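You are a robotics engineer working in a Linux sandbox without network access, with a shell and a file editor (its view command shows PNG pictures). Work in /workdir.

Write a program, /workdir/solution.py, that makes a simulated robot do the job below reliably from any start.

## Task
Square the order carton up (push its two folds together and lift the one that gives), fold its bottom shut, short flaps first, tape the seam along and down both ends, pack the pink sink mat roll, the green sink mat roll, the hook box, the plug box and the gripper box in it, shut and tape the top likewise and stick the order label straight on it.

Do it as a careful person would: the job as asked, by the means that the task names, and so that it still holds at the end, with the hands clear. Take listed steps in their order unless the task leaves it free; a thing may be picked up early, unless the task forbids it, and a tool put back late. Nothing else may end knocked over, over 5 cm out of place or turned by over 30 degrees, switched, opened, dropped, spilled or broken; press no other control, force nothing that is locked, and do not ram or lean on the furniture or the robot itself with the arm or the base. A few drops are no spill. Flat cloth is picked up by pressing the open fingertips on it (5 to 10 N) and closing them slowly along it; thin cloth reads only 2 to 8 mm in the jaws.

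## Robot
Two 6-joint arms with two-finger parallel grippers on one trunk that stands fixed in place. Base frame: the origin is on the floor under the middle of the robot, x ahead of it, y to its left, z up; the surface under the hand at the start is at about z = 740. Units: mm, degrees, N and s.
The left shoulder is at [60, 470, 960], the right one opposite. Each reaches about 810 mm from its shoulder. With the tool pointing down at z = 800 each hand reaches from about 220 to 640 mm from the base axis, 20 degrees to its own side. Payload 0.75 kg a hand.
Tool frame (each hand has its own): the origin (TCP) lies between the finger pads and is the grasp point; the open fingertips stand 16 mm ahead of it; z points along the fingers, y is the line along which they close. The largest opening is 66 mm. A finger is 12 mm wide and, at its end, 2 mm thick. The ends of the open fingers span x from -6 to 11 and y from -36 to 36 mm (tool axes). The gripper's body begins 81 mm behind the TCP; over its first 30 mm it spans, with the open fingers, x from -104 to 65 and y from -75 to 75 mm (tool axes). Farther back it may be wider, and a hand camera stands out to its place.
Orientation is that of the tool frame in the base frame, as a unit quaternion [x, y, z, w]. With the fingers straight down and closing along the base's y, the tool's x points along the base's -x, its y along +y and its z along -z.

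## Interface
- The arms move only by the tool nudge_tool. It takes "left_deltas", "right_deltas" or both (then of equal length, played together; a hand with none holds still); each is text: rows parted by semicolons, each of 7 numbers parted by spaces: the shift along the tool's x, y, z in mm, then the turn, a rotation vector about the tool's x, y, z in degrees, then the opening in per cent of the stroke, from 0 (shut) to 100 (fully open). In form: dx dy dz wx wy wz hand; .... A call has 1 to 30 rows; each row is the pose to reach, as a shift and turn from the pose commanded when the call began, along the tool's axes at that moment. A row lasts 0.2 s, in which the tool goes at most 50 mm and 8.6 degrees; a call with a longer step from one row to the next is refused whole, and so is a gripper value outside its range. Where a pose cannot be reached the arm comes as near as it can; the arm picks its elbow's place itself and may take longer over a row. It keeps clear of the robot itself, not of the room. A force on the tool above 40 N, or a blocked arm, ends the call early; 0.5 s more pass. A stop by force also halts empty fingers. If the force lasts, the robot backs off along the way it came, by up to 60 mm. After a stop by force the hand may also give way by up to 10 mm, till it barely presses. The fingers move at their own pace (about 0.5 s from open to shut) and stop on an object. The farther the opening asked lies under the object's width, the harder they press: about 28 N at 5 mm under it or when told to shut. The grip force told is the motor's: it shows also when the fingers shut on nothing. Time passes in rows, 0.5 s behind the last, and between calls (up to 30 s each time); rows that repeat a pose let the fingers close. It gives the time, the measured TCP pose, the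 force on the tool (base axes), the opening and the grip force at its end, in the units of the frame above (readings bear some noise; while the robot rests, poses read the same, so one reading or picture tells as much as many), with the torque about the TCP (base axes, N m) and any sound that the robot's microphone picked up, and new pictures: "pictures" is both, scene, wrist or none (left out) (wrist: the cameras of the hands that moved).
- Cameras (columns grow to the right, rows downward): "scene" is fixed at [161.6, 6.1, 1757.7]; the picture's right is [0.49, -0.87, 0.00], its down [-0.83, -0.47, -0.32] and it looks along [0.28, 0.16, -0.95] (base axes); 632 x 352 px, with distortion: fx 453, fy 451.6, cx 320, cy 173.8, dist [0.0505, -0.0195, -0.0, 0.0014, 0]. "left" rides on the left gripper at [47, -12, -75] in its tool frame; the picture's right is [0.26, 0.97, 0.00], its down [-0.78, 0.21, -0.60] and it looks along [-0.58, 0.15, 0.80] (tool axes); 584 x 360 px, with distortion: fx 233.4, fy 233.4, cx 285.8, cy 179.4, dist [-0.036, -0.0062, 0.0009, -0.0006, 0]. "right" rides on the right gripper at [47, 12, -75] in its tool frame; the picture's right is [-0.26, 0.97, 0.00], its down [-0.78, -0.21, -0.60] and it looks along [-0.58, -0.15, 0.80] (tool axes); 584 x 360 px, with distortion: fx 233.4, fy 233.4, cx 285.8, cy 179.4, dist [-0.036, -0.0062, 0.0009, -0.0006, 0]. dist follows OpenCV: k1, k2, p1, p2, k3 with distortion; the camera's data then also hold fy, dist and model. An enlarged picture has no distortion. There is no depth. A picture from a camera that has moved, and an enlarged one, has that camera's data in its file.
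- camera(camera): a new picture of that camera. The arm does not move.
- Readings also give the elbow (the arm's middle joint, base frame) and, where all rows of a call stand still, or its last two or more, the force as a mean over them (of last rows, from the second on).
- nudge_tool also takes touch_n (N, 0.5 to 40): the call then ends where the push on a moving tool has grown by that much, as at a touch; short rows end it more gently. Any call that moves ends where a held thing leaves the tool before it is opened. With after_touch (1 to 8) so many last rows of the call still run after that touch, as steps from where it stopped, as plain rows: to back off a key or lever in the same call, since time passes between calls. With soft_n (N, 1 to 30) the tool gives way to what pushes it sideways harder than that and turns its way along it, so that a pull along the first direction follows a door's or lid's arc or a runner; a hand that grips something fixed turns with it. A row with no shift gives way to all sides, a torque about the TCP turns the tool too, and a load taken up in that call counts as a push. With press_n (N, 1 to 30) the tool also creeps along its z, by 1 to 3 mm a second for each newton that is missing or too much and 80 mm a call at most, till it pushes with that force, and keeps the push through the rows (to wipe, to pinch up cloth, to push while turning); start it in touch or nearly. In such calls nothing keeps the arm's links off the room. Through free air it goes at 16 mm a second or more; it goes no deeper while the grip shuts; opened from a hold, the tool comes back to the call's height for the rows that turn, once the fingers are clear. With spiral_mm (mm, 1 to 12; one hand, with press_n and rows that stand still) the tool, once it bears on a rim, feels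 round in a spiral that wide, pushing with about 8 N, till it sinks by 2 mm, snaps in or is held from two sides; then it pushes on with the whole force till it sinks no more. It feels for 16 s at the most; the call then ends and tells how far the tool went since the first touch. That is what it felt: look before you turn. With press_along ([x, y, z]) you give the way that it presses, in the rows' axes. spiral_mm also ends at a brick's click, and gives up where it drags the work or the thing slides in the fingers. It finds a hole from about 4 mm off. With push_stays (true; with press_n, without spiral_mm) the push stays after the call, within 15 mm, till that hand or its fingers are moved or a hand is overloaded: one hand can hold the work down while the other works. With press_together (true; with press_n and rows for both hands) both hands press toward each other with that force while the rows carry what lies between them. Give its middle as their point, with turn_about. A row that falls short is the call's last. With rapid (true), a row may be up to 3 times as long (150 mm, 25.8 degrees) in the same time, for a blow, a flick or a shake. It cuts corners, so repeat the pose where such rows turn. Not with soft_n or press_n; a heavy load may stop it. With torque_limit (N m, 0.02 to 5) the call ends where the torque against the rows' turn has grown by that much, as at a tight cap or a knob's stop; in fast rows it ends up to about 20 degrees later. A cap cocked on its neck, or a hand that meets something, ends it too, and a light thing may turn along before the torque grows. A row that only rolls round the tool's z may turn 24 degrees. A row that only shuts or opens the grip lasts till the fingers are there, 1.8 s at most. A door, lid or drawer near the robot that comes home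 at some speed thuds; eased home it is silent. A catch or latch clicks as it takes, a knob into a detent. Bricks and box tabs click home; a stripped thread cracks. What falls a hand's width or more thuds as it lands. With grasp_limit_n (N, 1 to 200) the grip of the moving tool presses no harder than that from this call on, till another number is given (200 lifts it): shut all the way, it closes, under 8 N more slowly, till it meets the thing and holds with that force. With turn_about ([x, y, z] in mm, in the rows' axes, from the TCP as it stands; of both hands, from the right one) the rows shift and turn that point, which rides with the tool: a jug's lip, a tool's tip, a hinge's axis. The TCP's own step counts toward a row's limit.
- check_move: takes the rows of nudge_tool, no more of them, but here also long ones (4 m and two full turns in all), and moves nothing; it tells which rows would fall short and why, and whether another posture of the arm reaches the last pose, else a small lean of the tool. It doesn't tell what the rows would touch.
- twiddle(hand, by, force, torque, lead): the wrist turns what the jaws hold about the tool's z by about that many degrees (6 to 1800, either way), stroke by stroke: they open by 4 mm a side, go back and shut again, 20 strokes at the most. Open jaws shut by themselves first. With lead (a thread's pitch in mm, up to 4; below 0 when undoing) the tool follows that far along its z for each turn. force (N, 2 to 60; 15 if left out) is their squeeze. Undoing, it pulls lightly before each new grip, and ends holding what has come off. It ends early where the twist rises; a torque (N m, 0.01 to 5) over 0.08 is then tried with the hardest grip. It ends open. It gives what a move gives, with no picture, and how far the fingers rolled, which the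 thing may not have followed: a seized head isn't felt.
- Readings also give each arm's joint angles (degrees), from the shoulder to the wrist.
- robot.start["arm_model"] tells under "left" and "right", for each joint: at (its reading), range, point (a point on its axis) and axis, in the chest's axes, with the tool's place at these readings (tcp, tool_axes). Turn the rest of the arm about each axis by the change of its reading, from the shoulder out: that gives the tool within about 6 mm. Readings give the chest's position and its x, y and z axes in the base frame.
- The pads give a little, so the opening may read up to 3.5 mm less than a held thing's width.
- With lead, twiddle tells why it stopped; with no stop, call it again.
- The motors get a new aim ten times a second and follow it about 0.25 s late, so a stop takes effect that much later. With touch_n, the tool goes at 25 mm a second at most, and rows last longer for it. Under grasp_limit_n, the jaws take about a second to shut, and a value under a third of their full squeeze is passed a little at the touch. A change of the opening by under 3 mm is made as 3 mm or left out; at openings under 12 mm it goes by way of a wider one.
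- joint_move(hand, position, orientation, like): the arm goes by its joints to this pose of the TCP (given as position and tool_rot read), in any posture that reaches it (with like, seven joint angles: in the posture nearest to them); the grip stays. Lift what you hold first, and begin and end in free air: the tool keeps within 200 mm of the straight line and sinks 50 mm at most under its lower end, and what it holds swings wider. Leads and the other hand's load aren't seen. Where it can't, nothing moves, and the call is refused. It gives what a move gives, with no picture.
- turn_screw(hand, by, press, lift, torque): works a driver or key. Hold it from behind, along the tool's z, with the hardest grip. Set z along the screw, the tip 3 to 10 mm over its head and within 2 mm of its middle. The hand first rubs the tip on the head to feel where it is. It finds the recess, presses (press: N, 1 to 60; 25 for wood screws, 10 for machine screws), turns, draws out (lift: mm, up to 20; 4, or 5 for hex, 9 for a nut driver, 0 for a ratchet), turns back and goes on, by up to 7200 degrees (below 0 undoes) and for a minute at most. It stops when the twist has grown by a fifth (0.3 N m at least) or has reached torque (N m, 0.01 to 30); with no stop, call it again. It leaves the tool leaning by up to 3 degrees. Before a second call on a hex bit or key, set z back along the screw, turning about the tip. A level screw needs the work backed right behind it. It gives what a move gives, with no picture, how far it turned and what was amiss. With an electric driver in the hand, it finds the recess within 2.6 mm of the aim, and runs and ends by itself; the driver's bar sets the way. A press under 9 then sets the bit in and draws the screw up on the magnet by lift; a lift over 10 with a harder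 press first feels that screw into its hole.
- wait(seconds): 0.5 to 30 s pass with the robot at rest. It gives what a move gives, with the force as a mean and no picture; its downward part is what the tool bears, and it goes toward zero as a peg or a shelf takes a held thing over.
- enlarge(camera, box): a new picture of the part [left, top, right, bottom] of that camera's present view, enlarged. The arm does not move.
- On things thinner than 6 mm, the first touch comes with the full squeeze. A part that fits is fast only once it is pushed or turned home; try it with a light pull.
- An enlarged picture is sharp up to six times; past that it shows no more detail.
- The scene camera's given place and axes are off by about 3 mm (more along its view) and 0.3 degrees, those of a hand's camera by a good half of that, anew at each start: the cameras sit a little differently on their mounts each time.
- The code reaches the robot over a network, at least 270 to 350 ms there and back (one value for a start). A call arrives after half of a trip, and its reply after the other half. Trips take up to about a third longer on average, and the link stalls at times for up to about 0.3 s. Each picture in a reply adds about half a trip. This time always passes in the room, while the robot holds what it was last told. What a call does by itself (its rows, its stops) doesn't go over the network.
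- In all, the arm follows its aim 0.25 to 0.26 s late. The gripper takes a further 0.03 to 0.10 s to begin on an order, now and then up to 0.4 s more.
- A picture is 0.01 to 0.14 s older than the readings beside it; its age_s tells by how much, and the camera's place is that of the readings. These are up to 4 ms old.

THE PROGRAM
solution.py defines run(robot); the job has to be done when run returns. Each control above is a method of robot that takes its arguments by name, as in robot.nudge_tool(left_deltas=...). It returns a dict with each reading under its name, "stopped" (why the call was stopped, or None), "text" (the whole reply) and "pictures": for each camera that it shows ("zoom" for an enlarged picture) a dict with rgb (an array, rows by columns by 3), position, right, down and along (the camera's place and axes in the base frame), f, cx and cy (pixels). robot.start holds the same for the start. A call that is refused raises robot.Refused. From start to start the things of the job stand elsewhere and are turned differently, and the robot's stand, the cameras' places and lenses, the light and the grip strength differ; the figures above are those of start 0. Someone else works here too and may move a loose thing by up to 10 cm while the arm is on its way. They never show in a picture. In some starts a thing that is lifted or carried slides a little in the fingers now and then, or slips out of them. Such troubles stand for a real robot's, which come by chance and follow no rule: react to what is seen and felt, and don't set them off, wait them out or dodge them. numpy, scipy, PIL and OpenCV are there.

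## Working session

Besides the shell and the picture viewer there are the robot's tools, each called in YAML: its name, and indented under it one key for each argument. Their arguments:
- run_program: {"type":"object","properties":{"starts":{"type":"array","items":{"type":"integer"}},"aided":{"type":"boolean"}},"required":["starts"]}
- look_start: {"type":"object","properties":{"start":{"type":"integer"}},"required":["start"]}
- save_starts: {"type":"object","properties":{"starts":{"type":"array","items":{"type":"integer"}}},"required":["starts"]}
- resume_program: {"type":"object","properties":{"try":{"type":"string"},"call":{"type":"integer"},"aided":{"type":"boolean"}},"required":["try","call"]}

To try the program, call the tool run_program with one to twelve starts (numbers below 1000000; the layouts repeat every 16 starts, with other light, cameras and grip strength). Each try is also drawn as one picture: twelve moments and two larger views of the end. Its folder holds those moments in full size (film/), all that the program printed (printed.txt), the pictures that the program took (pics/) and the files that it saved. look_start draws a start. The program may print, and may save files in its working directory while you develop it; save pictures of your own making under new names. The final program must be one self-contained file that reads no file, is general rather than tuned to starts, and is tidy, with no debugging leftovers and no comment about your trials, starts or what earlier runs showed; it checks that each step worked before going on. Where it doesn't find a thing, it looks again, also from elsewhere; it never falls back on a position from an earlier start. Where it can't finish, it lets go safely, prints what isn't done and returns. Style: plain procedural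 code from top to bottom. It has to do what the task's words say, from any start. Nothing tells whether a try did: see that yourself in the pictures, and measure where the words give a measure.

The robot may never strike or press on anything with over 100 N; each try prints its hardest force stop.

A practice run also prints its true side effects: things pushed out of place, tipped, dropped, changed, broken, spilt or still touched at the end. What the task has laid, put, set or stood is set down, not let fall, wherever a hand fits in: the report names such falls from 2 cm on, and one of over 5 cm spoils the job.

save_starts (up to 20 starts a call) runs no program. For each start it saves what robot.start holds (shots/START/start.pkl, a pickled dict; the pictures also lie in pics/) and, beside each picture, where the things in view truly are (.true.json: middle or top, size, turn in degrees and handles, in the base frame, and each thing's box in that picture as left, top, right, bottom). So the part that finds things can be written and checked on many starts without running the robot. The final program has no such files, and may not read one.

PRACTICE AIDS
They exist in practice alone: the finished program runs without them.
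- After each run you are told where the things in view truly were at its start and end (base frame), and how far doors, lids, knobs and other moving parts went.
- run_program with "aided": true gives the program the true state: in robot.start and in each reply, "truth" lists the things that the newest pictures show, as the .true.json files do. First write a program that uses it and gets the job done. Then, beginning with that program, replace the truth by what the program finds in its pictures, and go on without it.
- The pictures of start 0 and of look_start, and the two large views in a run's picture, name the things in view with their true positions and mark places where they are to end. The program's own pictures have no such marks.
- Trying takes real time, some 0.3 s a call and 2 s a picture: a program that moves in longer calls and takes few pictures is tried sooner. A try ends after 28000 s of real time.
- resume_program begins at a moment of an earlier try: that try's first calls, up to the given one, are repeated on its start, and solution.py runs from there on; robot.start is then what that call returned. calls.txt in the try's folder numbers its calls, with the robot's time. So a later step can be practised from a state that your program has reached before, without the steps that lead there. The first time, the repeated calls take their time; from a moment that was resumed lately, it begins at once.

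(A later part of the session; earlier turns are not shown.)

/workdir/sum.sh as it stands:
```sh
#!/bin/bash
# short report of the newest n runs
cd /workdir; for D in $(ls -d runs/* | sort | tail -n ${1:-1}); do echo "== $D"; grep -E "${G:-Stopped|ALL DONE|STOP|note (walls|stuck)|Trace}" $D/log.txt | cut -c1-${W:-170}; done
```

run_program:
  starts: [16,17,18,19,22,24,25,26,27,39,42,50]
  aided: true

```text
start 16: the program ran to its end; ended at 2073 s after 1073 calls; force stops 1, the hardest at 46 N; side effects: none; picture: runs/090_start16/film.png
truly, at the start (base frame, mm): sink mat roll middle [434.0, 317.0, 760.0], turned -169.0 degrees; order carton inside top [395.0, 120.0, 828.0], turned -90.0 degrees; sink mat roll middle [459.0, 410.0, 760.0], turned 176.0 degrees; hook box middle [349.0, -274.0, 757.0], turned 10.0 degrees; plug box middle [463.0, -256.0, 757.0], turned -83.0 degrees; gripper box middle [543.0, -245.0, 755.0], turned 88.0 degrees; order label middle [657.0, 324.0, 815.0], turned -77.0 degrees; order carton back bottom flap middle [346.0, -50.0, 752.0], turned to 0.0 degrees (shut 90.0, open 0.0); order carton left bottom flap middle [350.0, 155.0, 749.0], turned to 0.0 degrees (shut 90.0, open 0.0); order carton right bottom flap middle [350.0, -85.0, 745.0], turned to -0.0 degrees (shut 90.0, open 0.0); order carton left wall middle [440.0, 155.0, 749.0], turned to 2.0 degrees (shut 90.0, open 0.0); order carton front bottom flap middle [346.0, 120.0, 742.0], turned to 0.0 degrees (shut 90.0, open 0.0); order carton back wall middle [440.0, -50.0, 752.0], turned to 178.0 degrees (shut 90.0, open 0.0); order carton right wall middle [440.0, -85.0, 745.0], turned to 2.0 degrees (shut 90.0, open 0.0); order carton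 left top flap middle [530.0, 155.0, 749.0], turned to 0.0 degrees (shut 90.0, open 0.0); order carton front top flap middle [534.0, 120.0, 742.0], turned to 0.0 degrees (shut 90.0, open 0.0)
truly, at the end (base frame, mm): order carton middle [410.0, 85.0, 792.0], turned 0.0 degrees; order label middle [409.0, 33.0, 845.0], turned -91.0 degrees; door lever middle [139.0, 672.0, 1021.0], turned to -0.0 degrees (shut 0.0, open 40.0); stock tape roll middle [430.0, 530.0, 764.0], turned -90.0 degrees
truly, parts that move: order carton back bottom flap turns from 90 (shut) to 0 (open) degrees: 0 at the start, -106.1 to 90.3 on the way, 90 at the end; order carton left bottom flap turns from 90 (shut) to 0 (open) degrees: 0 at the start, 0 to 123.2 on the way, 89.7 at the end; order carton right bottom flap turns from 90 (shut) to 0 (open) degrees: -0 at the start, -0.7 to 119.9 on the way, 89.7 at the end; order carton left wall turns from 90 (shut) to 0 (open) degrees: 2 at the start, 2 to 135 on the way, 88.7 at the end; order carton front bottom flap turns from 90 (shut) to 0 (open) degrees: 0 at the start, -105.1 to 90.3 on the way, 90 at the end; order carton back wall turns from 90 (shut) to 0 (open) degrees: 178 at the start, 45 to 178 on the way, 91.3 at the end; order carton right wall turns from 90 (shut) to 0 (open) degrees: 2 at the start, 2 to 135 on the way, 88.7 at the end; order carton left top flap turns from 90 (shut) to 0 (open) degrees: 0 at the start, 0 to 125.8 on the way, 89.9 at the end

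start 17: the program ran to its end; ended at 1592 s after 945 calls; force stops 0; side effects: none; picture: runs/090_start17/film.png
truly, at the start (base frame, mm): order carton middle [396.0, 90.0, 742.0], turned -93.0 degrees; sink mat roll middle [464.0, 300.0, 760.0], turned -169.0 degrees; order carton inside top [351.0, 92.0, 828.0], turned -93.0 degrees; sink mat roll middle [427.0, 418.0, 760.0], turned 2.0 degrees; hook box middle [350.0, -241.0, 757.0], turned -23.0 degrees; plug box middle [447.0, -239.0, 757.0], turned -1.0 degrees; gripper box middle [533.0, -232.0, 755.0], turned 5.0 degrees; order label middle [646.0, 315.0, 815.0], turned -77.0 degrees; order carton back wall middle [388.0, -80.0, 752.0], turned to 178.0 degrees (shut 90.0, open 0.0); order carton back bottom flap middle [294.0, -76.0, 752.0], turned to 0.0 degrees (shut 90.0, open 0.0); order carton left wall middle [397.0, 125.0, 749.0], turned to 2.0 degrees (shut 90.0, open 0.0); order carton left top flap middle [487.0, 121.0, 749.0], turned to 0.0 degrees (shut 90.0, open 0.0); order carton back top flap middle [482.0, -84.0, 752.0], turned to 0.0 degrees (shut 90.0, open 0.0); order carton front bottom flap middle [302.0, 94.0, 742.0], turned to 0.0 degrees (shut 90.0, open 0.0); order carton left bottom flap middle [308.0, 129.0, 749.0], turned to 0.0 degrees (shut 90.0, open 0.0); order carton front top flap middle [490.0, 86.0, 742.0], turned to 0.0 degrees (shut 90.0, open 0.0)
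truly, at the end (base frame, mm): order carton middle [395.0, -96.0, 792.0], turned 173.0 degrees; order label middle [646.0, 315.0, 815.0], turned -77.0 degrees; door lever middle [139.0, 672.0, 1021.0], turned to -0.0 degrees (shut 0.0, open 40.0); stock tape roll middle [430.0, 530.0, 764.0], turned -90.0 degrees
truly, parts that move: order carton back wall turns from 90 (shut) to 0 (open) degrees: 178 at the start, 45 to 178 on the way, 90.4 at the end; order carton back bottom flap turns from 90 (shut) to 0 (open) degrees: 0 at the start, -105.4 to 90.3 on the way, 90 at the end; order carton left wall turns from 90 (shut) to 0 (open) degrees: 2 at the start, 2 to 135 on the way, 89.6 at the end; order carton left top flap turns from 90 (shut) to 0 (open) degrees: 0 at the start, 0 to 123.4 on the way, 90 at the end; order carton back top flap turns from 90 (shut) to 0 (open) degrees: 0 at the start, -107.3 to 90.3 on the way, 90.3 at the end; order carton front bottom flap turns from 90 (shut) to 0 (open) degrees: 0 at the start, -106.3 to 90.3 on the way, 90 at the end; order carton left bottom flap turns from 90 (shut) to 0 (open) degrees: 0 at the start, 0 to 125.6 on the way, 89.7 at the end; order carton front top flap turns from 90 (shut) to 0 (open) degrees: 0 at the start, -105.4 to 90.3 on the way, 90.2 at the end

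start 18: the program ran to its end; ended at 382 s after 179 calls; force stops 0; side effects: none; picture: runs/090_start18/film.png
truly, at the start (base frame, mm): sink mat roll middle [400.0, 328.0, 760.0], turned 179.0 degrees; order carton inside top [395.0, 120.0, 828.0], turned -90.0 degrees; sink mat roll middle [410.0, 385.0, 760.0], turned 0.0 degrees; hook box middle [345.0, -230.0, 757.0], turned 0.0 degrees; plug box middle [440.0, -230.0, 757.0], turned 0.0 degrees; gripper box middle [518.0, -221.0, 755.0], turned 173.0 degrees; order label middle [620.0, 330.0, 815.0], turned -90.0 degrees; order carton back bottom flap middle [346.0, -50.0, 752.0], turned to 0.0 degrees (shut 90.0, open 0.0); order carton back wall middle [440.0, -50.0, 752.0], turned to 178.0 degrees (shut 90.0, open 0.0); order carton left wall middle [440.0, 155.0, 749.0], turned to 2.0 degrees (shut 90.0, open 0.0); order carton left bottom flap middle [350.0, 155.0, 749.0], turned to 0.0 degrees (shut 90.0, open 0.0); order carton front bottom flap middle [346.0, 120.0, 742.0], turned to 0.0 degrees (shut 90.0, open 0.0); order carton back top flap middle [534.0, -50.0, 752.0], turned to 0.0 degrees (shut 90.0, open 0.0); order carton left top flap middle [530.0, 155.0, 749.0], turned to 0.0 degrees (shut 90.0, open 0.0); order carton front top flap middle [534.0, 120.0, 742.0], turned to 0.0 degrees (shut 90.0, open 0.0); label feeder middle [646.0, 330.0, 777.0], turned -90.0 degrees
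truly, at the end (base frame, mm): sink mat roll middle [408.0, 405.0, 760.0], turned -177.0 degrees; order carton inside top [399.0, 107.0, 828.0], turned -91.0 degrees; sink mat roll middle [409.0, 451.0, 760.0], turned 2.0 degrees; hook box middle [345.0, -230.0, 757.0], turned 0.0 degrees; plug box middle [463.0, -268.0, 757.0], turned 27.0 degrees; gripper box middle [541.0, -226.0, 755.0], turned -178.0 degrees; order label middle [620.0, 330.0, 815.0], turned -90.0 degrees; door lever middle [139.0, 672.0, 1021.0], turned to -0.0 degrees (shut 0.0, open 40.0); stock tape roll middle [430.0, 530.0, 764.0], turned -90.0 degrees; red tape gun middle [459.0, -363.0, 769.0], turned 3.0 degrees
truly, parts that move: order carton back bottom flap turns from 90 (shut) to 0 (open) degrees: 0 at the start, 0 to 0.3 on the way, 0.3 at the end; order carton back wall turns from 90 (shut) to 0 (open) degrees: 178 at the start, 172.5 to 178 on the way, 178 at the end; order carton left wall turns from 90 (shut) to 0 (open) degrees: 2 at the start, 2 to 7.5 on the way, 2 at the end; order carton left bottom flap turns from 90 (shut) to 0 (open) degrees: 0 at the start, 0 to 0.2 on the way, 0 at the end; order carton front bottom flap turns from 90 (shut) to 0 (open) degrees: 0 at the start, 0 to 0.3 on the way, 0.3 at the end; order carton back top flap turns from 90 (shut) to 0 (open) degrees: 0 at the start, 0 to 0.4 on the way, 0.4 at the end; order carton left top flap turns from 90 (shut) to 0 (open) degrees: 0 at the start, -0.6 to 0 on the way, -0.2 at the end; order carton front top flap turns from 90 (shut) to 0 (open) degrees: 0 at the start, 0 to 1 on the way, 0.5 at the end

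start 19: the program ran to its end; ended at 1950 s after 1065 calls; force stops 0; side effects: none; picture: runs/090_start19/film.png
truly, at the start (base frame, mm): sink mat roll middle [410.0, 310.0, 760.0], turned 0.0 degrees; order carton inside top [395.0, 120.0, 828.0], turned -90.0 degrees; sink mat roll middle [410.0, 385.0, 760.0], turned 0.0 degrees; hook box middle [295.0, -224.0, 757.0], turned 79.0 degrees; plug box middle [440.0, -230.0, 757.0], turned 0.0 degrees; gripper box middle [561.0, -235.0, 755.0], turned -12.0 degrees; order label middle [620.0, 330.0, 815.0], turned -90.0 degrees; order carton back bottom flap middle [346.0, -50.0, 752.0], turned to 0.0 degrees (shut 90.0, open 0.0); order carton back wall middle [440.0, -50.0, 752.0], turned to 178.0 degrees (shut 90.0, open 0.0); order carton left bottom flap middle [350.0, 155.0, 749.0], turned to 0.0 degrees (shut 90.0, open 0.0); order carton front bottom flap middle [346.0, 120.0, 742.0], turned to 0.0 degrees (shut 90.0, open 0.0); order carton left wall middle [440.0, 155.0, 749.0], turned to 2.0 degrees (shut 90.0, open 0.0); order carton back top flap middle [534.0, -50.0, 752.0], turned to 0.0 degrees (shut 90.0, open 0.0); order carton left top flap middle [530.0, 155.0, 749.0], turned to 0.0 degrees (shut 90.0, open 0.0); order carton front top flap middle [534.0, 120.0, 742.0], turned to 0.0 degrees (shut 90.0, open 0.0); stock tape roll middle [430.0, 530.0, 764.0], turned -90.0 degrees
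truly, at the end (base frame, mm): order carton middle [400.0, 76.0, 792.0], turned 1.0 degrees; order label middle [407.0, 33.0, 845.0], turned -88.0 degrees; door lever middle [139.0, 672.0, 1021.0], turned to -0.0 degrees (shut 0.0, open 40.0); stock tape roll middle [430.0, 530.0, 764.0], turned -90.0 degrees; red tape gun middle [465.0, -344.0, 769.0], turned 4.0 degrees
truly, parts that move: order carton back bottom flap turns from 90 (shut) to 0 (open) degrees: 0 at the start, -108.3 to 90.3 on the way, 90 at the end; order carton back wall turns from 90 (shut) to 0 (open) degrees: 178 at the start, 45 to 178 on the way, 90.5 at the end; order carton left bottom flap turns from 90 (shut) to 0 (open) degrees: 0 at the start, 0 to 124.5 on the way, 89.7 at the end; order carton front bottom flap turns from 90 (shut) to 0 (open) degrees: 0 at the start, -106.3 to 90.3 on the way, 90 at the end; order carton left wall turns from 90 (shut) to 0 (open) degrees: 2 at the start, 2 to 135 on the way, 89.5 at the end; order carton back top flap turns from 90 (shut) to 0 (open) degrees: 0 at the start, -107.3 to 90.3 on the way, 90.2 at the end; order carton left top flap turns from 90 (shut) to 0 (open) degrees: 0 at the start, 0 to 124.5 on the way, 90 at the end; order carton front top flap turns from 90 (shut) to 0 (open) degrees: 0 at the start, -106.7 to 90.3 on the way, 90.2 at the end

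start 22: the program ran to its end; ended at 1279 s after 715 calls; force stops 0; side effects: none; picture: runs/090_start22/film.png
truly, at the start (base frame, mm): sink mat roll middle [372.0, 313.0, 760.0], turned -173.0 degrees; order carton inside top [395.0, 120.0, 828.0], turned -90.0 degrees; sink mat roll middle [410.0, 385.0, 760.0], turned 0.0 degrees; hook box middle [345.0, -230.0, 757.0], turned 0.0 degrees; plug box middle [440.0, -230.0, 757.0], turned 0.0 degrees; gripper box middle [530.0, -230.0, 755.0], turned 0.0 degrees; order label middle [620.0, 330.0, 815.0], turned -90.0 degrees; order carton back bottom flap middle [346.0, -50.0, 752.0], turned to 0.0 degrees (shut 90.0, open 0.0); order carton left bottom flap middle [350.0, 155.0, 749.0], turned to 0.0 degrees (shut 90.0, open 0.0); order carton left wall middle [440.0, 155.0, 749.0], turned to 2.0 degrees (shut 90.0, open 0.0); order carton back wall middle [440.0, -50.0, 752.0], turned to 178.0 degrees (shut 90.0, open 0.0); order carton front bottom flap middle [346.0, 120.0, 742.0], turned to 0.0 degrees (shut 90.0, open 0.0); order carton left top flap middle [530.0, 155.0, 749.0], turned to 0.0 degrees (shut 90.0, open 0.0); order carton back top flap middle [534.0, -50.0, 752.0], turned to 0.0 degrees (shut 90.0, open 0.0); order carton front top flap middle [534.0, 120.0, 742.0], turned to 0.0 degrees (shut 90.0, open 0.0); label feeder middle [646.0, 330.0, 777.0], turned -90.0 degrees
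truly, at the end (base frame, mm): order carton middle [403.0, 52.0, 792.0], turned -175.0 degrees; sink mat roll middle [400.0, 85.0, 768.0], turned -174.0 degrees; order carton inside top [395.0, 138.0, 748.0], turned -175.0 degrees; sink mat roll middle [390.0, 192.0, 768.0], turned 0.0 degrees; hook box middle [465.0, 142.0, 765.0], turned 6.0 degrees; plug box middle [395.0, 138.0, 761.0], turned 6.0 degrees; gripper box middle [530.0, -230.0, 755.0], turned 0.0 degrees; order label middle [620.0, 330.0, 815.0], turned -90.0 degrees; door lever middle [139.0, 672.0, 1021.0], turned to -0.0 degrees (shut 0.0, open 40.0); red tape gun middle [460.0, -361.0, 769.0], turned 3.0 degrees; order carton back top flap middle [383.0, 237.0, 884.0], turned to -17.1 degrees (shut 90.0, open 0.0); order carton right top flap middle [273.0, 127.0, 882.0], turned to 0.0 degrees (shut 90.0, open 0.0); stock tape roll middle [430.0, 530.0, 764.0], turned -90.0 degrees; order carton back wall middle [384.0, 224.0, 792.0], turned to 91.0 degrees (shut 90.0, open 0.0)
truly, parts that move: order carton back bottom flap turns from 90 (shut) to 0 (open) degrees: 0 at the start, -106.3 to 90.3 on the way, 90.1 at the end; order carton left bottom flap turns from 90 (shut) to 0 (open) degrees: 0 at the start, 0 to 127.1 on the way, 89.8 at the end; order carton left wall turns from 90 (shut) to 0 (open) degrees: 2 at the start, 2 to 135 on the way, 89 at the end; order carton back wall turns from 90 (shut) to 0 (open) degrees: 178 at the start, 45 to 178 on the way, 91 at the end; order carton front bottom flap turns from 90 (shut) to 0 (open) degrees: 0 at the start, -104.8 to 90.3 on the way, 90 at the end; order carton left top flap turns from 90 (shut) to 0 (open) degrees: 0 at the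 start, -0.9 to 1.4 on the way, -0.9 at the end; order carton back top flap turns from 90 (shut) to 0 (open) degrees: 0 at the start, -20.7 to 1.2 on the way, -17.1 at the end; order carton front top flap turns from 90 (shut) to 0 (open) degrees: 0 at the start, -21.3 to 5.2 on the way, -18.1 at the end

start 24: the program ran to its end; ended at 2179 s after 1291 calls; force stops 0; side effects: none; picture: runs/090_start24/film.png
truly, at the start (base frame, mm): sink mat roll middle [447.0, 309.0, 760.0], turned 1.0 degrees; order carton inside top [395.0, 120.0, 828.0], turned -90.0 degrees; sink mat roll middle [457.0, 407.0, 760.0], turned 16.0 degrees; hook box middle [345.0, -230.0, 757.0], turned 0.0 degrees; plug box middle [440.0, -230.0, 757.0], turned 0.0 degrees; gripper box middle [530.0, -230.0, 755.0], turned 0.0 degrees; order label middle [620.0, 330.0, 815.0], turned -90.0 degrees; order carton back bottom flap middle [346.0, -50.0, 752.0], turned to 0.0 degrees (shut 90.0, open 0.0); order carton back wall middle [440.0, -50.0, 752.0], turned to 178.0 degrees (shut 90.0, open 0.0); order carton left bottom flap middle [350.0, 155.0, 749.0], turned to 0.0 degrees (shut 90.0, open 0.0); order carton back top flap middle [534.0, -50.0, 752.0], turned to 0.0 degrees (shut 90.0, open 0.0); order carton front bottom flap middle [346.0, 120.0, 742.0], turned to 0.0 degrees (shut 90.0, open 0.0); order carton left wall middle [440.0, 155.0, 749.0], turned to 2.0 degrees (shut 90.0, open 0.0); order carton left top flap middle [530.0, 155.0, 749.0], turned to 0.0 degrees (shut 90.0, open 0.0); order carton front top flap middle [534.0, 120.0, 742.0], turned to 0.0 degrees (shut 90.0, open 0.0); red tape gun middle [458.0, -358.0, 769.0], turned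 5.0 degrees
truly, at the end (base frame, mm): order carton middle [400.0, 81.0, 792.0], turned 3.0 degrees; order label middle [405.0, 40.0, 845.0], turned -87.0 degrees; stock tape roll middle [430.0, 530.0, 764.0], turned -90.0 degrees; red tape gun middle [443.0, -352.0, 769.0], turned 7.0 degrees
truly, parts that move: order carton back bottom flap turns from 90 (shut) to 0 (open) degrees: 0 at the start, -107.7 to 90.3 on the way, 90 at the end; order carton back wall turns from 90 (shut) to 0 (open) degrees: 178 at the start, 45 to 178 on the way, 90.4 at the end; order carton left bottom flap turns from 90 (shut) to 0 (open) degrees: 0 at the start, 0 to 120.5 on the way, 89.7 at the end; order carton back top flap turns from 90 (shut) to 0 (open) degrees: 0 at the start, -105.4 to 90.3 on the way, 90.1 at the end; order carton front bottom flap turns from 90 (shut) to 0 (open) degrees: 0 at the start, -104.5 to 90.3 on the way, 90 at the end; order carton left wall turns from 90 (shut) to 0 (open) degrees: 2 at the start, 2 to 135 on the way, 89.6 at the end; order carton left top flap turns from 90 (shut) to 0 (open) degrees: 0 at the start, 0 to 124.1 on the way, 89.9 at the end; order carton front top flap turns from 90 (shut) to 0 (open) degrees: 0 at the start, -108.6 to 90.3 on the way, 90.2 at the end

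start 25: the program ran to its end; ended at 1857 s after 1052 calls; force stops 0; side effects: none; picture: runs/090_start25/film.png
truly, at the start (base frame, mm): order carton middle [440.0, 120.0, 742.0], turned -90.0 degrees; sink mat roll middle [410.0, 310.0, 760.0], turned 0.0 degrees; order carton inside top [395.0, 120.0, 828.0], turned -90.0 degrees; sink mat roll middle [410.0, 385.0, 760.0], turned 0.0 degrees; hook box middle [323.0, -220.0, 757.0], turned -175.0 degrees; plug box middle [440.0, -230.0, 757.0], turned 0.0 degrees; gripper box middle [530.0, -230.0, 755.0], turned 0.0 degrees; order label middle [620.0, 330.0, 815.0], turned -90.0 degrees; order carton back bottom flap middle [346.0, -50.0, 752.0], turned to 0.0 degrees (shut 90.0, open 0.0); order carton back wall middle [440.0, -50.0, 752.0], turned to 178.0 degrees (shut 90.0, open 0.0); order carton front bottom flap middle [346.0, 120.0, 742.0], turned to 0.0 degrees (shut 90.0, open 0.0); order carton back top flap middle [534.0, -50.0, 752.0], turned to 0.0 degrees (shut 90.0, open 0.0); order carton left bottom flap middle [350.0, 155.0, 749.0], turned to 0.0 degrees (shut 90.0, open 0.0); stock tape roll middle [430.0, 530.0, 764.0], turned -90.0 degrees; order carton left wall middle [440.0, 155.0, 749.0], turned to 2.0 degrees (shut 90.0, open 0.0); label feeder middle [646.0, 330.0, 777.0], turned -90.0 degrees
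truly, at the end (base frame, mm): order carton middle [410.0, 83.0, 792.0], turned 0.0 degrees; order label middle [412.0, 39.0, 845.0], turned -89.0 degrees; door lever middle [139.0, 672.0, 1021.0], turned to -0.0 degrees (shut 0.0, open 40.0); stock tape roll middle [430.0, 530.0, 764.0], turned -90.0 degrees; red tape gun middle [453.0, -349.0, 769.0], turned 2.0 degrees
truly, parts that move: order carton back bottom flap turns from 90 (shut) to 0 (open) degrees: 0 at the start, -109.9 to 90.3 on the way, 90 at the end; order carton back wall turns from 90 (shut) to 0 (open) degrees: 178 at the start, 45 to 178 on the way, 90.3 at the end; order carton front bottom flap turns from 90 (shut) to 0 (open) degrees: 0 at the start, -104.5 to 90.3 on the way, 90 at the end; order carton back top flap turns from 90 (shut) to 0 (open) degrees: 0 at the start, -105.4 to 90.3 on the way, 90.1 at the end; order carton left bottom flap turns from 90 (shut) to 0 (open) degrees: 0 at the start, 0 to 125.2 on the way, 89.7 at the end; order carton left wall turns from 90 (shut) to 0 (open) degrees: 2 at the start, 2 to 135 on the way, 89.7 at the end; door lever turns from 0 (shut) to 40 (open) degrees: -0 at the start, -0 to -0 on the way, -0 at the end; order carton left top flap turns from 90 (shut) to 0 (open) degrees: 0 at the start, 0 to 124.9 on the way, 90 at the end

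start 26: the program ran to its end; ended at 1745 s after 994 calls; force stops 0; side effects: none; picture: runs/090_start26/film.png
truly, at the start (base frame, mm): order carton middle [437.0, 93.0, 742.0], turned -95.0 degrees; sink mat roll middle [448.0, 290.0, 760.0], turned -10.0 degrees; order carton inside top [393.0, 97.0, 828.0], turned -95.0 degrees; sink mat roll middle [461.0, 385.0, 760.0], turned 14.0 degrees; hook box middle [349.0, -243.0, 757.0], turned -4.0 degrees; plug box middle [450.0, -241.0, 757.0], turned -7.0 degrees; gripper box middle [528.0, -228.0, 755.0], turned 0.0 degrees; order label middle [642.0, 360.0, 815.0], turned -96.0 degrees; order carton left wall middle [440.0, 128.0, 749.0], turned to 2.0 degrees (shut 90.0, open 0.0); order carton left bottom flap middle [350.0, 135.0, 749.0], turned to 0.0 degrees (shut 90.0, open 0.0); order carton back bottom flap middle [330.0, -69.0, 752.0], turned to 0.0 degrees (shut 90.0, open 0.0); order carton left top flap middle [530.0, 121.0, 749.0], turned to 0.0 degrees (shut 90.0, open 0.0); order carton front bottom flap middle [344.0, 100.0, 742.0], turned to 0.0 degrees (shut 90.0, open 0.0); stock tape roll middle [430.0, 530.0, 764.0], turned -90.0 degrees; order carton back wall middle [424.0, -76.0, 752.0], turned to 178.0 degrees (shut 90.0, open 0.0); label feeder middle [667.0, 357.0, 777.0], turned -96.0 degrees
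truly, at the end (base frame, mm): order carton middle [376.0, 93.0, 792.0], turned -13.0 degrees; order label middle [642.0, 360.0, 815.0], turned -96.0 degrees; door lever middle [139.0, 672.0, 1021.0], turned to -0.0 degrees (shut 0.0, open 40.0); stock tape roll middle [430.0, 530.0, 764.0], turned -90.0 degrees
truly, parts that move: order carton left wall turns from 90 (shut) to 0 (open) degrees: 2 at the start, 2 to 135 on the way, 89 at the end; order carton left bottom flap turns from 90 (shut) to 0 (open) degrees: 0 at the start, 0 to 126.9 on the way, 89.7 at the end; order carton back bottom flap turns from 90 (shut) to 0 (open) degrees: 0 at the start, -105.9 to 90.3 on the way, 90 at the end; order carton left top flap turns from 90 (shut) to 0 (open) degrees: 0 at the start, 0 to 125.4 on the way, 89.8 at the end; order carton front bottom flap turns from 90 (shut) to 0 (open) degrees: 0 at the start, -106.1 to 90.3 on the way, 90 at the end; order carton back wall turns from 90 (shut) to 0 (open) degrees: 178 at the start, 45 to 178 on the way, 91 at the end; door lever turns from 0 (shut) to 40 (open) degrees: -0 at the start, -0 to -0 on the way, -0 at the end; order carton front top flap turns from 90 (shut) to 0 (open) degrees: 0 at the start, -106 to 90.3 on the way, 90.1 at the end

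start 27: the program ran to its end; ended at 1838 s after 1083 calls; force stops 0; side effects: none; picture: runs/090_start27/film.png
truly, at the start (base frame, mm): order carton middle [456.0, 121.0, 742.0], turned -99.0 degrees; sink mat roll middle [519.0, 307.0, 760.0], turned -176.0 degrees; order carton inside top [412.0, 128.0, 828.0], turned -99.0 degrees; sink mat roll middle [452.0, 393.0, 760.0], turned -2.0 degrees; hook box middle [375.0, -235.0, 757.0], turned -18.0 degrees; plug box middle [500.0, -243.0, 757.0], turned 11.0 degrees; gripper box middle [581.0, -220.0, 755.0], turned -1.0 degrees; order label middle [717.0, 344.0, 815.0], turned -72.0 degrees; order carton left wall middle [462.0, 155.0, 749.0], turned to 2.0 degrees (shut 90.0, open 0.0); order carton left bottom flap middle [373.0, 169.0, 749.0], turned to 0.0 degrees (shut 90.0, open 0.0); order carton back bottom flap middle [337.0, -33.0, 752.0], turned to 0.0 degrees (shut 90.0, open 0.0); order carton back wall middle [430.0, -47.0, 752.0], turned to 178.0 degrees (shut 90.0, open 0.0); order carton left top flap middle [550.0, 141.0, 749.0], turned to 0.0 degrees (shut 90.0, open 0.0); order carton front bottom flap middle [363.0, 135.0, 742.0], turned to 0.0 degrees (shut 90.0, open 0.0); order carton front top flap middle [549.0, 106.0, 742.0], turned to 0.0 degrees (shut 90.0, open 0.0); order carton back top flap middle [522.0, -62.0, 752.0], turned to 0.0 degrees (shut 90.0, open 0.0)
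truly, at the end (base frame, mm): order carton middle [398.0, 78.0, 792.0], turned 2.0 degrees; order label middle [402.0, 36.0, 845.0], turned -89.0 degrees; door lever middle [189.0, 672.0, 1021.0], turned to -0.0 degrees (shut 0.0, open 40.0); door middle [-100.0, 672.0, 999.0], turned to 0.0 degrees (shut 0.0, open 100.0); stock tape roll middle [480.0, 530.0, 764.0], turned -90.0 degrees
truly, parts that move: order carton left wall turns from 90 (shut) to 0 (open) degrees: 2 at the start, 2 to 135 on the way, 89.1 at the end; order carton left bottom flap turns from 90 (shut) to 0 (open) degrees: 0 at the start, 0 to 125 on the way, 89.7 at the end; order carton back bottom flap turns from 90 (shut) to 0 (open) degrees: 0 at the start, -107.7 to 90.3 on the way, 90 at the end; order carton back wall turns from 90 (shut) to 0 (open) degrees: 178 at the start, 45 to 178 on the way, 90.9 at the end; order carton left top flap turns from 90 (shut) to 0 (open) degrees: 0 at the start, 0 to 125 on the way, 90 at the end; order carton front bottom flap turns from 90 (shut) to 0 (open) degrees: 0 at the start, -106.1 to 90.3 on the way, 90 at the end; order carton front top flap turns from 90 (shut) to 0 (open) degrees: 0 at the start, -109.8 to 90.3 on the way, 90.2 at the end; order carton back top flap turns from 90 (shut) to 0 (open) degrees: 0 at the start, -105.8 to 90.3 on the way, 90.2 at the end

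start 39: the program ran to its end; ended at 1887 s after 1046 calls; force stops 0; side effects: none; picture: runs/090_start39/film.png
truly, at the start (base frame, mm): sink mat roll middle [410.0, 310.0, 760.0], turned 0.0 degrees; order carton inside top [395.0, 120.0, 828.0], turned -90.0 degrees; sink mat roll middle [363.0, 403.0, 760.0], turned -174.0 degrees; hook box middle [345.0, -230.0, 757.0], turned 0.0 degrees; plug box middle [440.0, -230.0, 757.0], turned 0.0 degrees; gripper box middle [530.0, -230.0, 755.0], turned 0.0 degrees; order label middle [620.0, 330.0, 815.0], turned -90.0 degrees; order carton back bottom flap middle [346.0, -50.0, 752.0], turned to 0.0 degrees (shut 90.0, open 0.0); order carton left bottom flap middle [350.0, 155.0, 749.0], turned to 0.0 degrees (shut 90.0, open 0.0); order carton left wall middle [440.0, 155.0, 749.0], turned to 2.0 degrees (shut 90.0, open 0.0); order carton back wall middle [440.0, -50.0, 752.0], turned to 178.0 degrees (shut 90.0, open 0.0); order carton front bottom flap middle [346.0, 120.0, 742.0], turned to 0.0 degrees (shut 90.0, open 0.0); order carton left top flap middle [530.0, 155.0, 749.0], turned to 0.0 degrees (shut 90.0, open 0.0); order carton back top flap middle [534.0, -50.0, 752.0], turned to 0.0 degrees (shut 90.0, open 0.0); order carton front top flap middle [534.0, 120.0, 742.0], turned to 0.0 degrees (shut 90.0, open 0.0); label feeder middle [646.0, 330.0, 777.0], turned -90.0 degrees
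truly, at the end (base frame, mm): order carton middle [394.0, 75.0, 792.0], turned 1.0 degrees; order label middle [399.0, 30.0, 845.0], turned -88.0 degrees; red tape gun middle [461.0, -361.0, 769.0], turned 0.0 degrees
truly, parts that move: order carton back bottom flap turns from 90 (shut) to 0 (open) degrees: 0 at the start, -108.2 to 90.3 on the way, 90 at the end; order carton left bottom flap turns from 90 (shut) to 0 (open) degrees: 0 at the start, 0 to 126.4 on the way, 89.7 at the end; order carton left wall turns from 90 (shut) to 0 (open) degrees: 2 at the start, 2 to 135 on the way, 89.4 at the end; order carton back wall turns from 90 (shut) to 0 (open) degrees: 178 at the start, 45 to 178 on the way, 90.6 at the end; order carton front bottom flap turns from 90 (shut) to 0 (open) degrees: 0 at the start, -105.8 to 90.3 on the way, 90 at the end; order carton left top flap turns from 90 (shut) to 0 (open) degrees: 0 at the start, 0 to 124.6 on the way, 90 at the end; order carton back top flap turns from 90 (shut) to 0 (open) degrees: 0 at the start, -107 to 90.3 on the way, 90.2 at the end; order carton front top flap turns from 90 (shut) to 0 (open) degrees: 0 at the start, -106 to 90.3 on the way, 90.3 at the end

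start 42: the program ran to its end; ended at 2467 s after 1285 calls; force stops 0; side effects: none; picture: runs/090_start42/film.png
truly, at the start (base frame, mm): sink mat roll middle [448.0, 290.0, 760.0], turned -10.0 degrees; order carton inside top [393.0, 97.0, 828.0], turned -95.0 degrees; sink mat roll middle [461.0, 385.0, 760.0], turned 14.0 degrees; hook box middle [349.0, -243.0, 757.0], turned -4.0 degrees; plug box middle [450.0, -241.0, 757.0], turned -7.0 degrees; gripper box middle [528.0, -228.0, 755.0], turned 0.0 degrees; order label middle [642.0, 360.0, 815.0], turned -96.0 degrees; order carton back bottom flap middle [330.0, -69.0, 752.0], turned to 0.0 degrees (shut 90.0, open 0.0); order carton back wall middle [424.0, -76.0, 752.0], turned to 178.0 degrees (shut 90.0, open 0.0); order carton left bottom flap middle [350.0, 135.0, 749.0], turned to 0.0 degrees (shut 90.0, open 0.0); order carton front bottom flap middle [344.0, 100.0, 742.0], turned to 0.0 degrees (shut 90.0, open 0.0); order carton back top flap middle [517.0, -84.0, 752.0], turned to 0.0 degrees (shut 90.0, open 0.0); order carton left wall middle [440.0, 128.0, 749.0], turned to 2.0 degrees (shut 90.0, open 0.0); order carton left top flap middle [530.0, 121.0, 749.0], turned to 0.0 degrees (shut 90.0, open 0.0); order carton front top flap middle [531.0, 86.0, 742.0], turned to 0.0 degrees (shut 90.0, open 0.0); leaflet middle [725.0, -11.0, 873.0], turned -88.0 degrees
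truly, at the end (base frame, mm): order carton middle [396.0, 81.0, 792.0], turned 2.0 degrees; order label middle [402.0, 36.0, 845.0], turned -87.0 degrees; door lever middle [139.0, 672.0, 1021.0], turned to -0.0 degrees (shut 0.0, open 40.0); stock tape roll middle [430.0, 530.0, 764.0], turned -90.0 degrees
truly, parts that move: order carton back bottom flap turns from 90 (shut) to 0 (open) degrees: 0 at the start, -105.9 to 90.3 on the way, 90 at the end; order carton back wall turns from 90 (shut) to 0 (open) degrees: 178 at the start, 45 to 178 on the way, 90.4 at the end; order carton left bottom flap turns from 90 (shut) to 0 (open) degrees: 0 at the start, 0 to 125.7 on the way, 89.7 at the end; order carton front bottom flap turns from 90 (shut) to 0 (open) degrees: 0 at the start, -106.7 to 90.3 on the way, 90 at the end; order carton back top flap turns from 90 (shut) to 0 (open) degrees: 0 at the start, -107.6 to 90.3 on the way, 90.1 at the end; order carton left wall turns from 90 (shut) to 0 (open) degrees: 2 at the start, 2 to 135 on the way, 89.6 at the end; order carton left top flap turns from 90 (shut) to 0 (open) degrees: 0 at the start, 0 to 123.5 on the way, 89.9 at the end; order carton front top flap turns from 90 (shut) to 0 (open) degrees: 0 at the start, -106.8 to 90.3 on the way, 90.2 at the end

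start 50: the program ran to its end; ended at 1497 s after 818 calls; force stops 1, the hardest at 49 N; side effects: none; picture: runs/090_start50/film.png
truly, at the start (base frame, mm): sink mat roll middle [400.0, 328.0, 760.0], turned 179.0 degrees; order carton inside top [395.0, 120.0, 828.0], turned -90.0 degrees; sink mat roll middle [410.0, 385.0, 760.0], turned 0.0 degrees; hook box middle [345.0, -230.0, 757.0], turned 0.0 degrees; plug box middle [440.0, -230.0, 757.0], turned 0.0 degrees; gripper box middle [518.0, -221.0, 755.0], turned 173.0 degrees; order label middle [620.0, 330.0, 815.0], turned -90.0 degrees; order carton back bottom flap middle [346.0, -50.0, 752.0], turned to 0.0 degrees (shut 90.0, open 0.0); order carton right bottom flap middle [350.0, -85.0, 745.0], turned to -0.0 degrees (shut 90.0, open 0.0); order carton back wall middle [440.0, -50.0, 752.0], turned to 178.0 degrees (shut 90.0, open 0.0); order carton left wall middle [440.0, 155.0, 749.0], turned to 2.0 degrees (shut 90.0, open 0.0); order carton left bottom flap middle [350.0, 155.0, 749.0], turned to 0.0 degrees (shut 90.0, open 0.0); order carton front bottom flap middle [346.0, 120.0, 742.0], turned to 0.0 degrees (shut 90.0, open 0.0); order carton back top flap middle [534.0, -50.0, 752.0], turned to 0.0 degrees (shut 90.0, open 0.0); order carton left top flap middle [530.0, 155.0, 749.0], turned to 0.0 degrees (shut 90.0, open 0.0); order carton front top flap middle [534.0, 120.0, 742.0], turned to 0.0 degrees (shut 90.0, open 0.0)
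truly, at the end (base frame, mm): order carton middle [419.0, 78.0, 876.0], turned 165.0 degrees; sink mat roll middle [400.0, 328.0, 760.0], turned 179.0 degrees; order carton inside top [397.0, -6.0, 921.0], turned 165.0 degrees; sink mat roll middle [410.0, 385.0, 760.0], turned 0.0 degrees; hook box middle [345.0, -230.0, 757.0], turned 0.0 degrees; plug box middle [440.0, -230.0, 757.0], turned 0.0 degrees; gripper box middle [518.0, -221.0, 755.0], turned 173.0 degrees; order label middle [620.0, 330.0, 815.0], turned -90.0 degrees; door lever middle [139.0, 672.0, 1021.0], turned to -0.0 degrees (shut 0.0, open 40.0); stock tape roll middle [430.0, 530.0, 764.0], turned -90.0 degrees
truly, parts that move: order carton back bottom flap turns from 90 (shut) to 0 (open) degrees: 0 at the start, -107.9 to 90.3 on the way, 90.3 at the end; order carton right bottom flap turns from 90 (shut) to 0 (open) degrees: -0 at the start, -0.3 to 124.2 on the way, 90 at the end; order carton back wall turns from 90 (shut) to 0 (open) degrees: 178 at the start, 45 to 178 on the way, 89.9 at the end; order carton left wall turns from 90 (shut) to 0 (open) degrees: 2 at the start, 2 to 135 on the way, 90.1 at the end; order carton left bottom flap turns from 90 (shut) to 0 (open) degrees: 0 at the start, 0 to 126.5 on the way, 90 at the end; order carton front bottom flap turns from 90 (shut) to 0 (open) degrees: 0 at the start, -105.3 to 90.3 on the way, 90.3 at the end; order carton back top flap turns from 90 (shut) to 0 (open) degrees: 0 at the start, -3.4 to 2.1 on the way, 2.1 at the end; order carton left top flap turns from 90 (shut) to 0 (open) degrees: 0 at the start, 0 to 0 on the way, -0 at the end
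```

```bash
cd /workdir && cp -r dev dev_090 && G='Stopped|ALL DONE|STOP|note stuck|Trace' ./sum.sh 12
```

```text
== runs/090_start16
note stuck [-0.9,-6.8,-0.5] 62.0 62.0 [([409,33,845],-1.0,0,[845,845])]
ALL DONE
== runs/090_start17
STOP stopped in row 5 (right hand): the held thing left the tool; the commanded pose is now the measured one
Stopped,as the tape gun slipped from the fingers. Not done: shut and tape the top; stick the label on.
== runs/090_start18
STOP stopped in row 7 (right hand): the arm was blocked (hand on something outside); the commanded pose is now the measured one
STOP stopped in row 7 (right hand): the arm was blocked (hand on something outside); the commanded pose is now the measured one
STOP stopped in row 2 (right hand): the arm was blocked (hand on something outside); the commanded pose is now the measured one
STOP stopped in row 2 (right hand): the arm was blocked (hand on something outside); the commanded pose is now the measured one
STOP stopped in row 2 (left hand): the arm was blocked (hand on something outside); the commanded pose is now the measured one
STOP stopped in row 2 (left hand): the arm was blocked (hand on something outside); the commanded pose is now the measured one
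Stopped,as the carton did not open. Not done: square the carton up; stand it up; shut and tape the bottom; turn it over; pack the goods; shut and tape the top; stick the 
== runs/090_start19
note stuck [4.7,1.1,0.2] 100.0 100.0 [([407,33,845],2.0,0,[844,845])]
ALL DONE
== runs/090_start22
Stopped,as the carton is not as expected. Not done: pack the goods; shut and tape the top; stick the label on.
== runs/090_start24
note stuck [2.7,3.5,0.2] 62.0 62.0 [([405,40,845],3.0,0,[845,845])]
ALL DONE
== runs/090_start25
note stuck [2.4,-0.2,0.3] 100.0 100.0 [([412,39,845],1.0,0,[844,845])]
ALL DONE
== runs/090_start26
STOP stopped in row 4 (right hand): the held thing left the tool; the commanded pose is now the measured one
Stopped,as the tape does not take on the seam. Not done: shut and tape the top; stick the label on.
== runs/090_start27
note stuck [1.2,2.6,0.1] 112.0 112.0 [([402,36,845],1.0,0,[845,845])]
ALL DONE
== runs/090_start39
note stuck [2.4,0.5,0.3] 62.0 62.0 [([399,30,845],2.0,0,[844,845])]
ALL DONE
== runs/090_start42
STOP stopped in row 2 (right hand): the arm was blocked (hand on something outside); the commanded pose is now the measured one
STOP stopped in row 2 (right hand): the arm was blocked (hand on something outside); the commanded pose is now the measured one
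note stuck [0.0,-0.4,1.0] 38.0 38.0 [([402,36,845],3.0,0,[844,845])]
ALL DONE
== runs/090_start50
STOP stopped in row 2 (right hand): the force on the tool passed its limit at 49 N (the readings are from after the stop); the commanded pose is now the measured one
Stopped,as the tape does not cover the seam and both ends. Not done: shut and tape the bottom; turn it over; pack the goods; shut and tape the top; stick the label on.
```

```bash
cd /workdir && cut -c1-210 runs/090_start18/log.txt | head -70
```

```text
calib [442.5,37.6,0.2,0.1,0.7,-1.2,0.1,-0.1,0.0,0.4,0.2,-0.4,-0.3,0.1,-2.6,0.3,-1.2,-0.1,0.0,-0.1,-0.0,0.8,0.0,-0.2,-1.9,-0.6,-0.8,-0.4,2.9,1.7,-0.3,-0.1,-0.0] [100,100,100,91,100,100,95,91,100,100,100,100,93,1
lay out [445.0,51.1,0.0] [300,-198]
  look lying [442,38,0,2] -> [442.6,37.6,0.2,2.0] [] [[119,119]] ||  in[395,120,828],-90
MISS right [  1.  -5. -16.  -1.   1.   0.] [-5. -5. -0.] time_s: 115.9
left_position: [442.6,160.2,887.6]
left_tool_rot: [0.028,0.995,-0.092,0.015]
left_force: [-3.8,3.3,1.0]
left_wrist_torque: [0.05,0.05,-0.12]
left_gripper_width: 0.0
left_finger_
slide t=120 |l p[443,176,766] m[-2,-3,0] u[2,3,0] F[2,-3,3] w0 |r p[452,-84,770] m[7,-7,4] u[-7,7,0] F[-7,-10,13] w0 ||  sh=2 in[400,125,828],-89
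slide t=121 |l p[444,178,768] m[-1,-1,2] u[3,4,0] F[2,-3,6] w0 |r p[453,-82,769] m[8,-5,3] u[-9,8,0] F[1,-4,16] w0 ||  sh=2 in[401,126,830],-89
  look lying [445,51,0,2] -> [448.8,49.2,-2.2,2.0] [] [[155,155]] ||  in[405,133,828],-92
floor [2.7,5.0] t=146 |l p[456,274,757] m[-1,0,1] u[0,0,0] F[-6,2,5] w66 |r p[441,-174,757] m[1,2,3] u[0,0,0] F[-2,-1,8] w66 ||  sh=2 in[405,133,828],-92
touch 411.5 5.1 t=150 |l p[458,270,757] m[1,4,0] u[0,0,0] F[-5,11,2] w66 |r p[437,-167,762] m[-4,3,2] u[0,0,0] F[-6,-11,2] w66 ||  sh=2 in[405,138,828],-92
touch 411.1 5.3 t=152 |l p[460,269,757] m[3,3,-1] u[0,0,0] F[-5,22,6] w66 |r p[438,-167,762] m[-2,2,2] u[0,0,0] F[-5,-19,4] w66 ||  sh=2 in[406,138,828],-92
lift 9 0.6 t=154 |l p[459,268,757] m[2,1,-1] u[0,0,0] F[3,18,0] w66 |r p[439,-168,777] m[-1,0,-4] u[0,0,0] F[-2,-18,-4] w66 || sh=7 in[405,136,828],-92
lift 10 0.5 t=155 |l p[459,267,757] m[2,1,-1] u[0,0,0] F[2,24,-2] w66 |r p[441,-168,779] m[0,0,-5] u[0,0,0] F[-3,-25,-2] w66 || sh=8 in[405,136,829],-92
lift 22 -7.1 t=158 |l p[462,274,757] m[5,6,-1] u[0,0,0] F[4,-2,0] w66 |r p[438,-167,799] m[-3,-9,-19] u[0,0,0] F[0,0,-3] w66 ||  sh=2 in[406,136,828],-92
MISS left [-13. -57.   8.  -2.  -1.  -6.] [-0.  1. -4.] time_s: 164.4
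left_position: [476.7,349.3,991.2]
left_tool_rot: [0.71,-0.699,0.057,0.06]
left_force: [-0.1,0.9,-3.6]
left_wrist_torque: [-0.04,-0.01,-0.04]
left_gripper_width: 66.0
left_finge
MISS right [-19.  53.  22.   4.  -3.   5.] [-0. -0. -3.] time_s: 164.4
left_position: [476.7,349.3,991.2]
left_tool_rot: [0.71,-0.699,0.057,0.06]
left_force: [-0.1,0.9,-3.6]
left_wrist_torque: [-0.04,-0.01,-0.04]
left_gripper_width: 66.0
left_finge
MISS left [  6. -21.   3.  -2.  -0.  -5.] [ 2. -1.  3.] time_s: 169.7
left_position: [243.3,465.4,1116.0]
left_tool_rot: [-0.016,1.0,0.017,-0.005]
left_force: [2.1,-0.6,2.6]
left_wrist_torque: [-0.03,-0.04,0.07]
left_gripper_width: 66.0
left_finge
MISS right [10. 16. -0.  3. -2.  4.] [3. 1. 2.] time_s: 169.7
left_position: [243.3,465.4,1116.0]
left_tool_rot: [-0.016,1.0,0.017,-0.005]
left_force: [2.1,-0.6,2.6]
left_wrist_torque: [-0.03,-0.04,0.07]
left_gripper_width: 66.0
left_finge
lay out [445.0,48.2,0.0] [300,-204]
  look lying [449,49,-2,2] -> [449.9,52.2,-2.0,2.0] [] [[155,155]] ||  in[406,136,828],-92
MISS left [-22. -42.   6.  -1.  -0.  -2.] [-5.  3.  0.] time_s: 177.4
left_position: [476.0,284.0,881.9]
left_tool_rot: [-0.686,0.722,0.069,0.065]
left_force: [-4.6,2.8,0.2]
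left_wrist_torque: [0.02,0.04,0.0]
left_gripper_width: 66.0
left_finger_f
MISS right [-24.  40.  20.   1.  -1.   2.] [-6. -4. -0.] time_s: 177.4
left_position: [476.0,284.0,881.9]
left_tool_rot: [-0.686,0.722,0.069,0.065]
left_force: [-4.6,2.8,0.2]
left_wrist_torque: [0.02,0.04,0.0]
left_gripper_width: 66.0
left_finger_f
MISS left [-20. -39.   3.   0.  -0.  -0.] [-4.  3.  0.] time_s: 179.0
left_position: [474.2,279.3,779.5]
left_tool_rot: [-0.671,0.729,0.095,0.091]
left_force: [-4.2,3.0,0.3]
left_wrist_torque: [0.01,0.06,-0.02]
left_gripper_width: 66.0
left_finger
```

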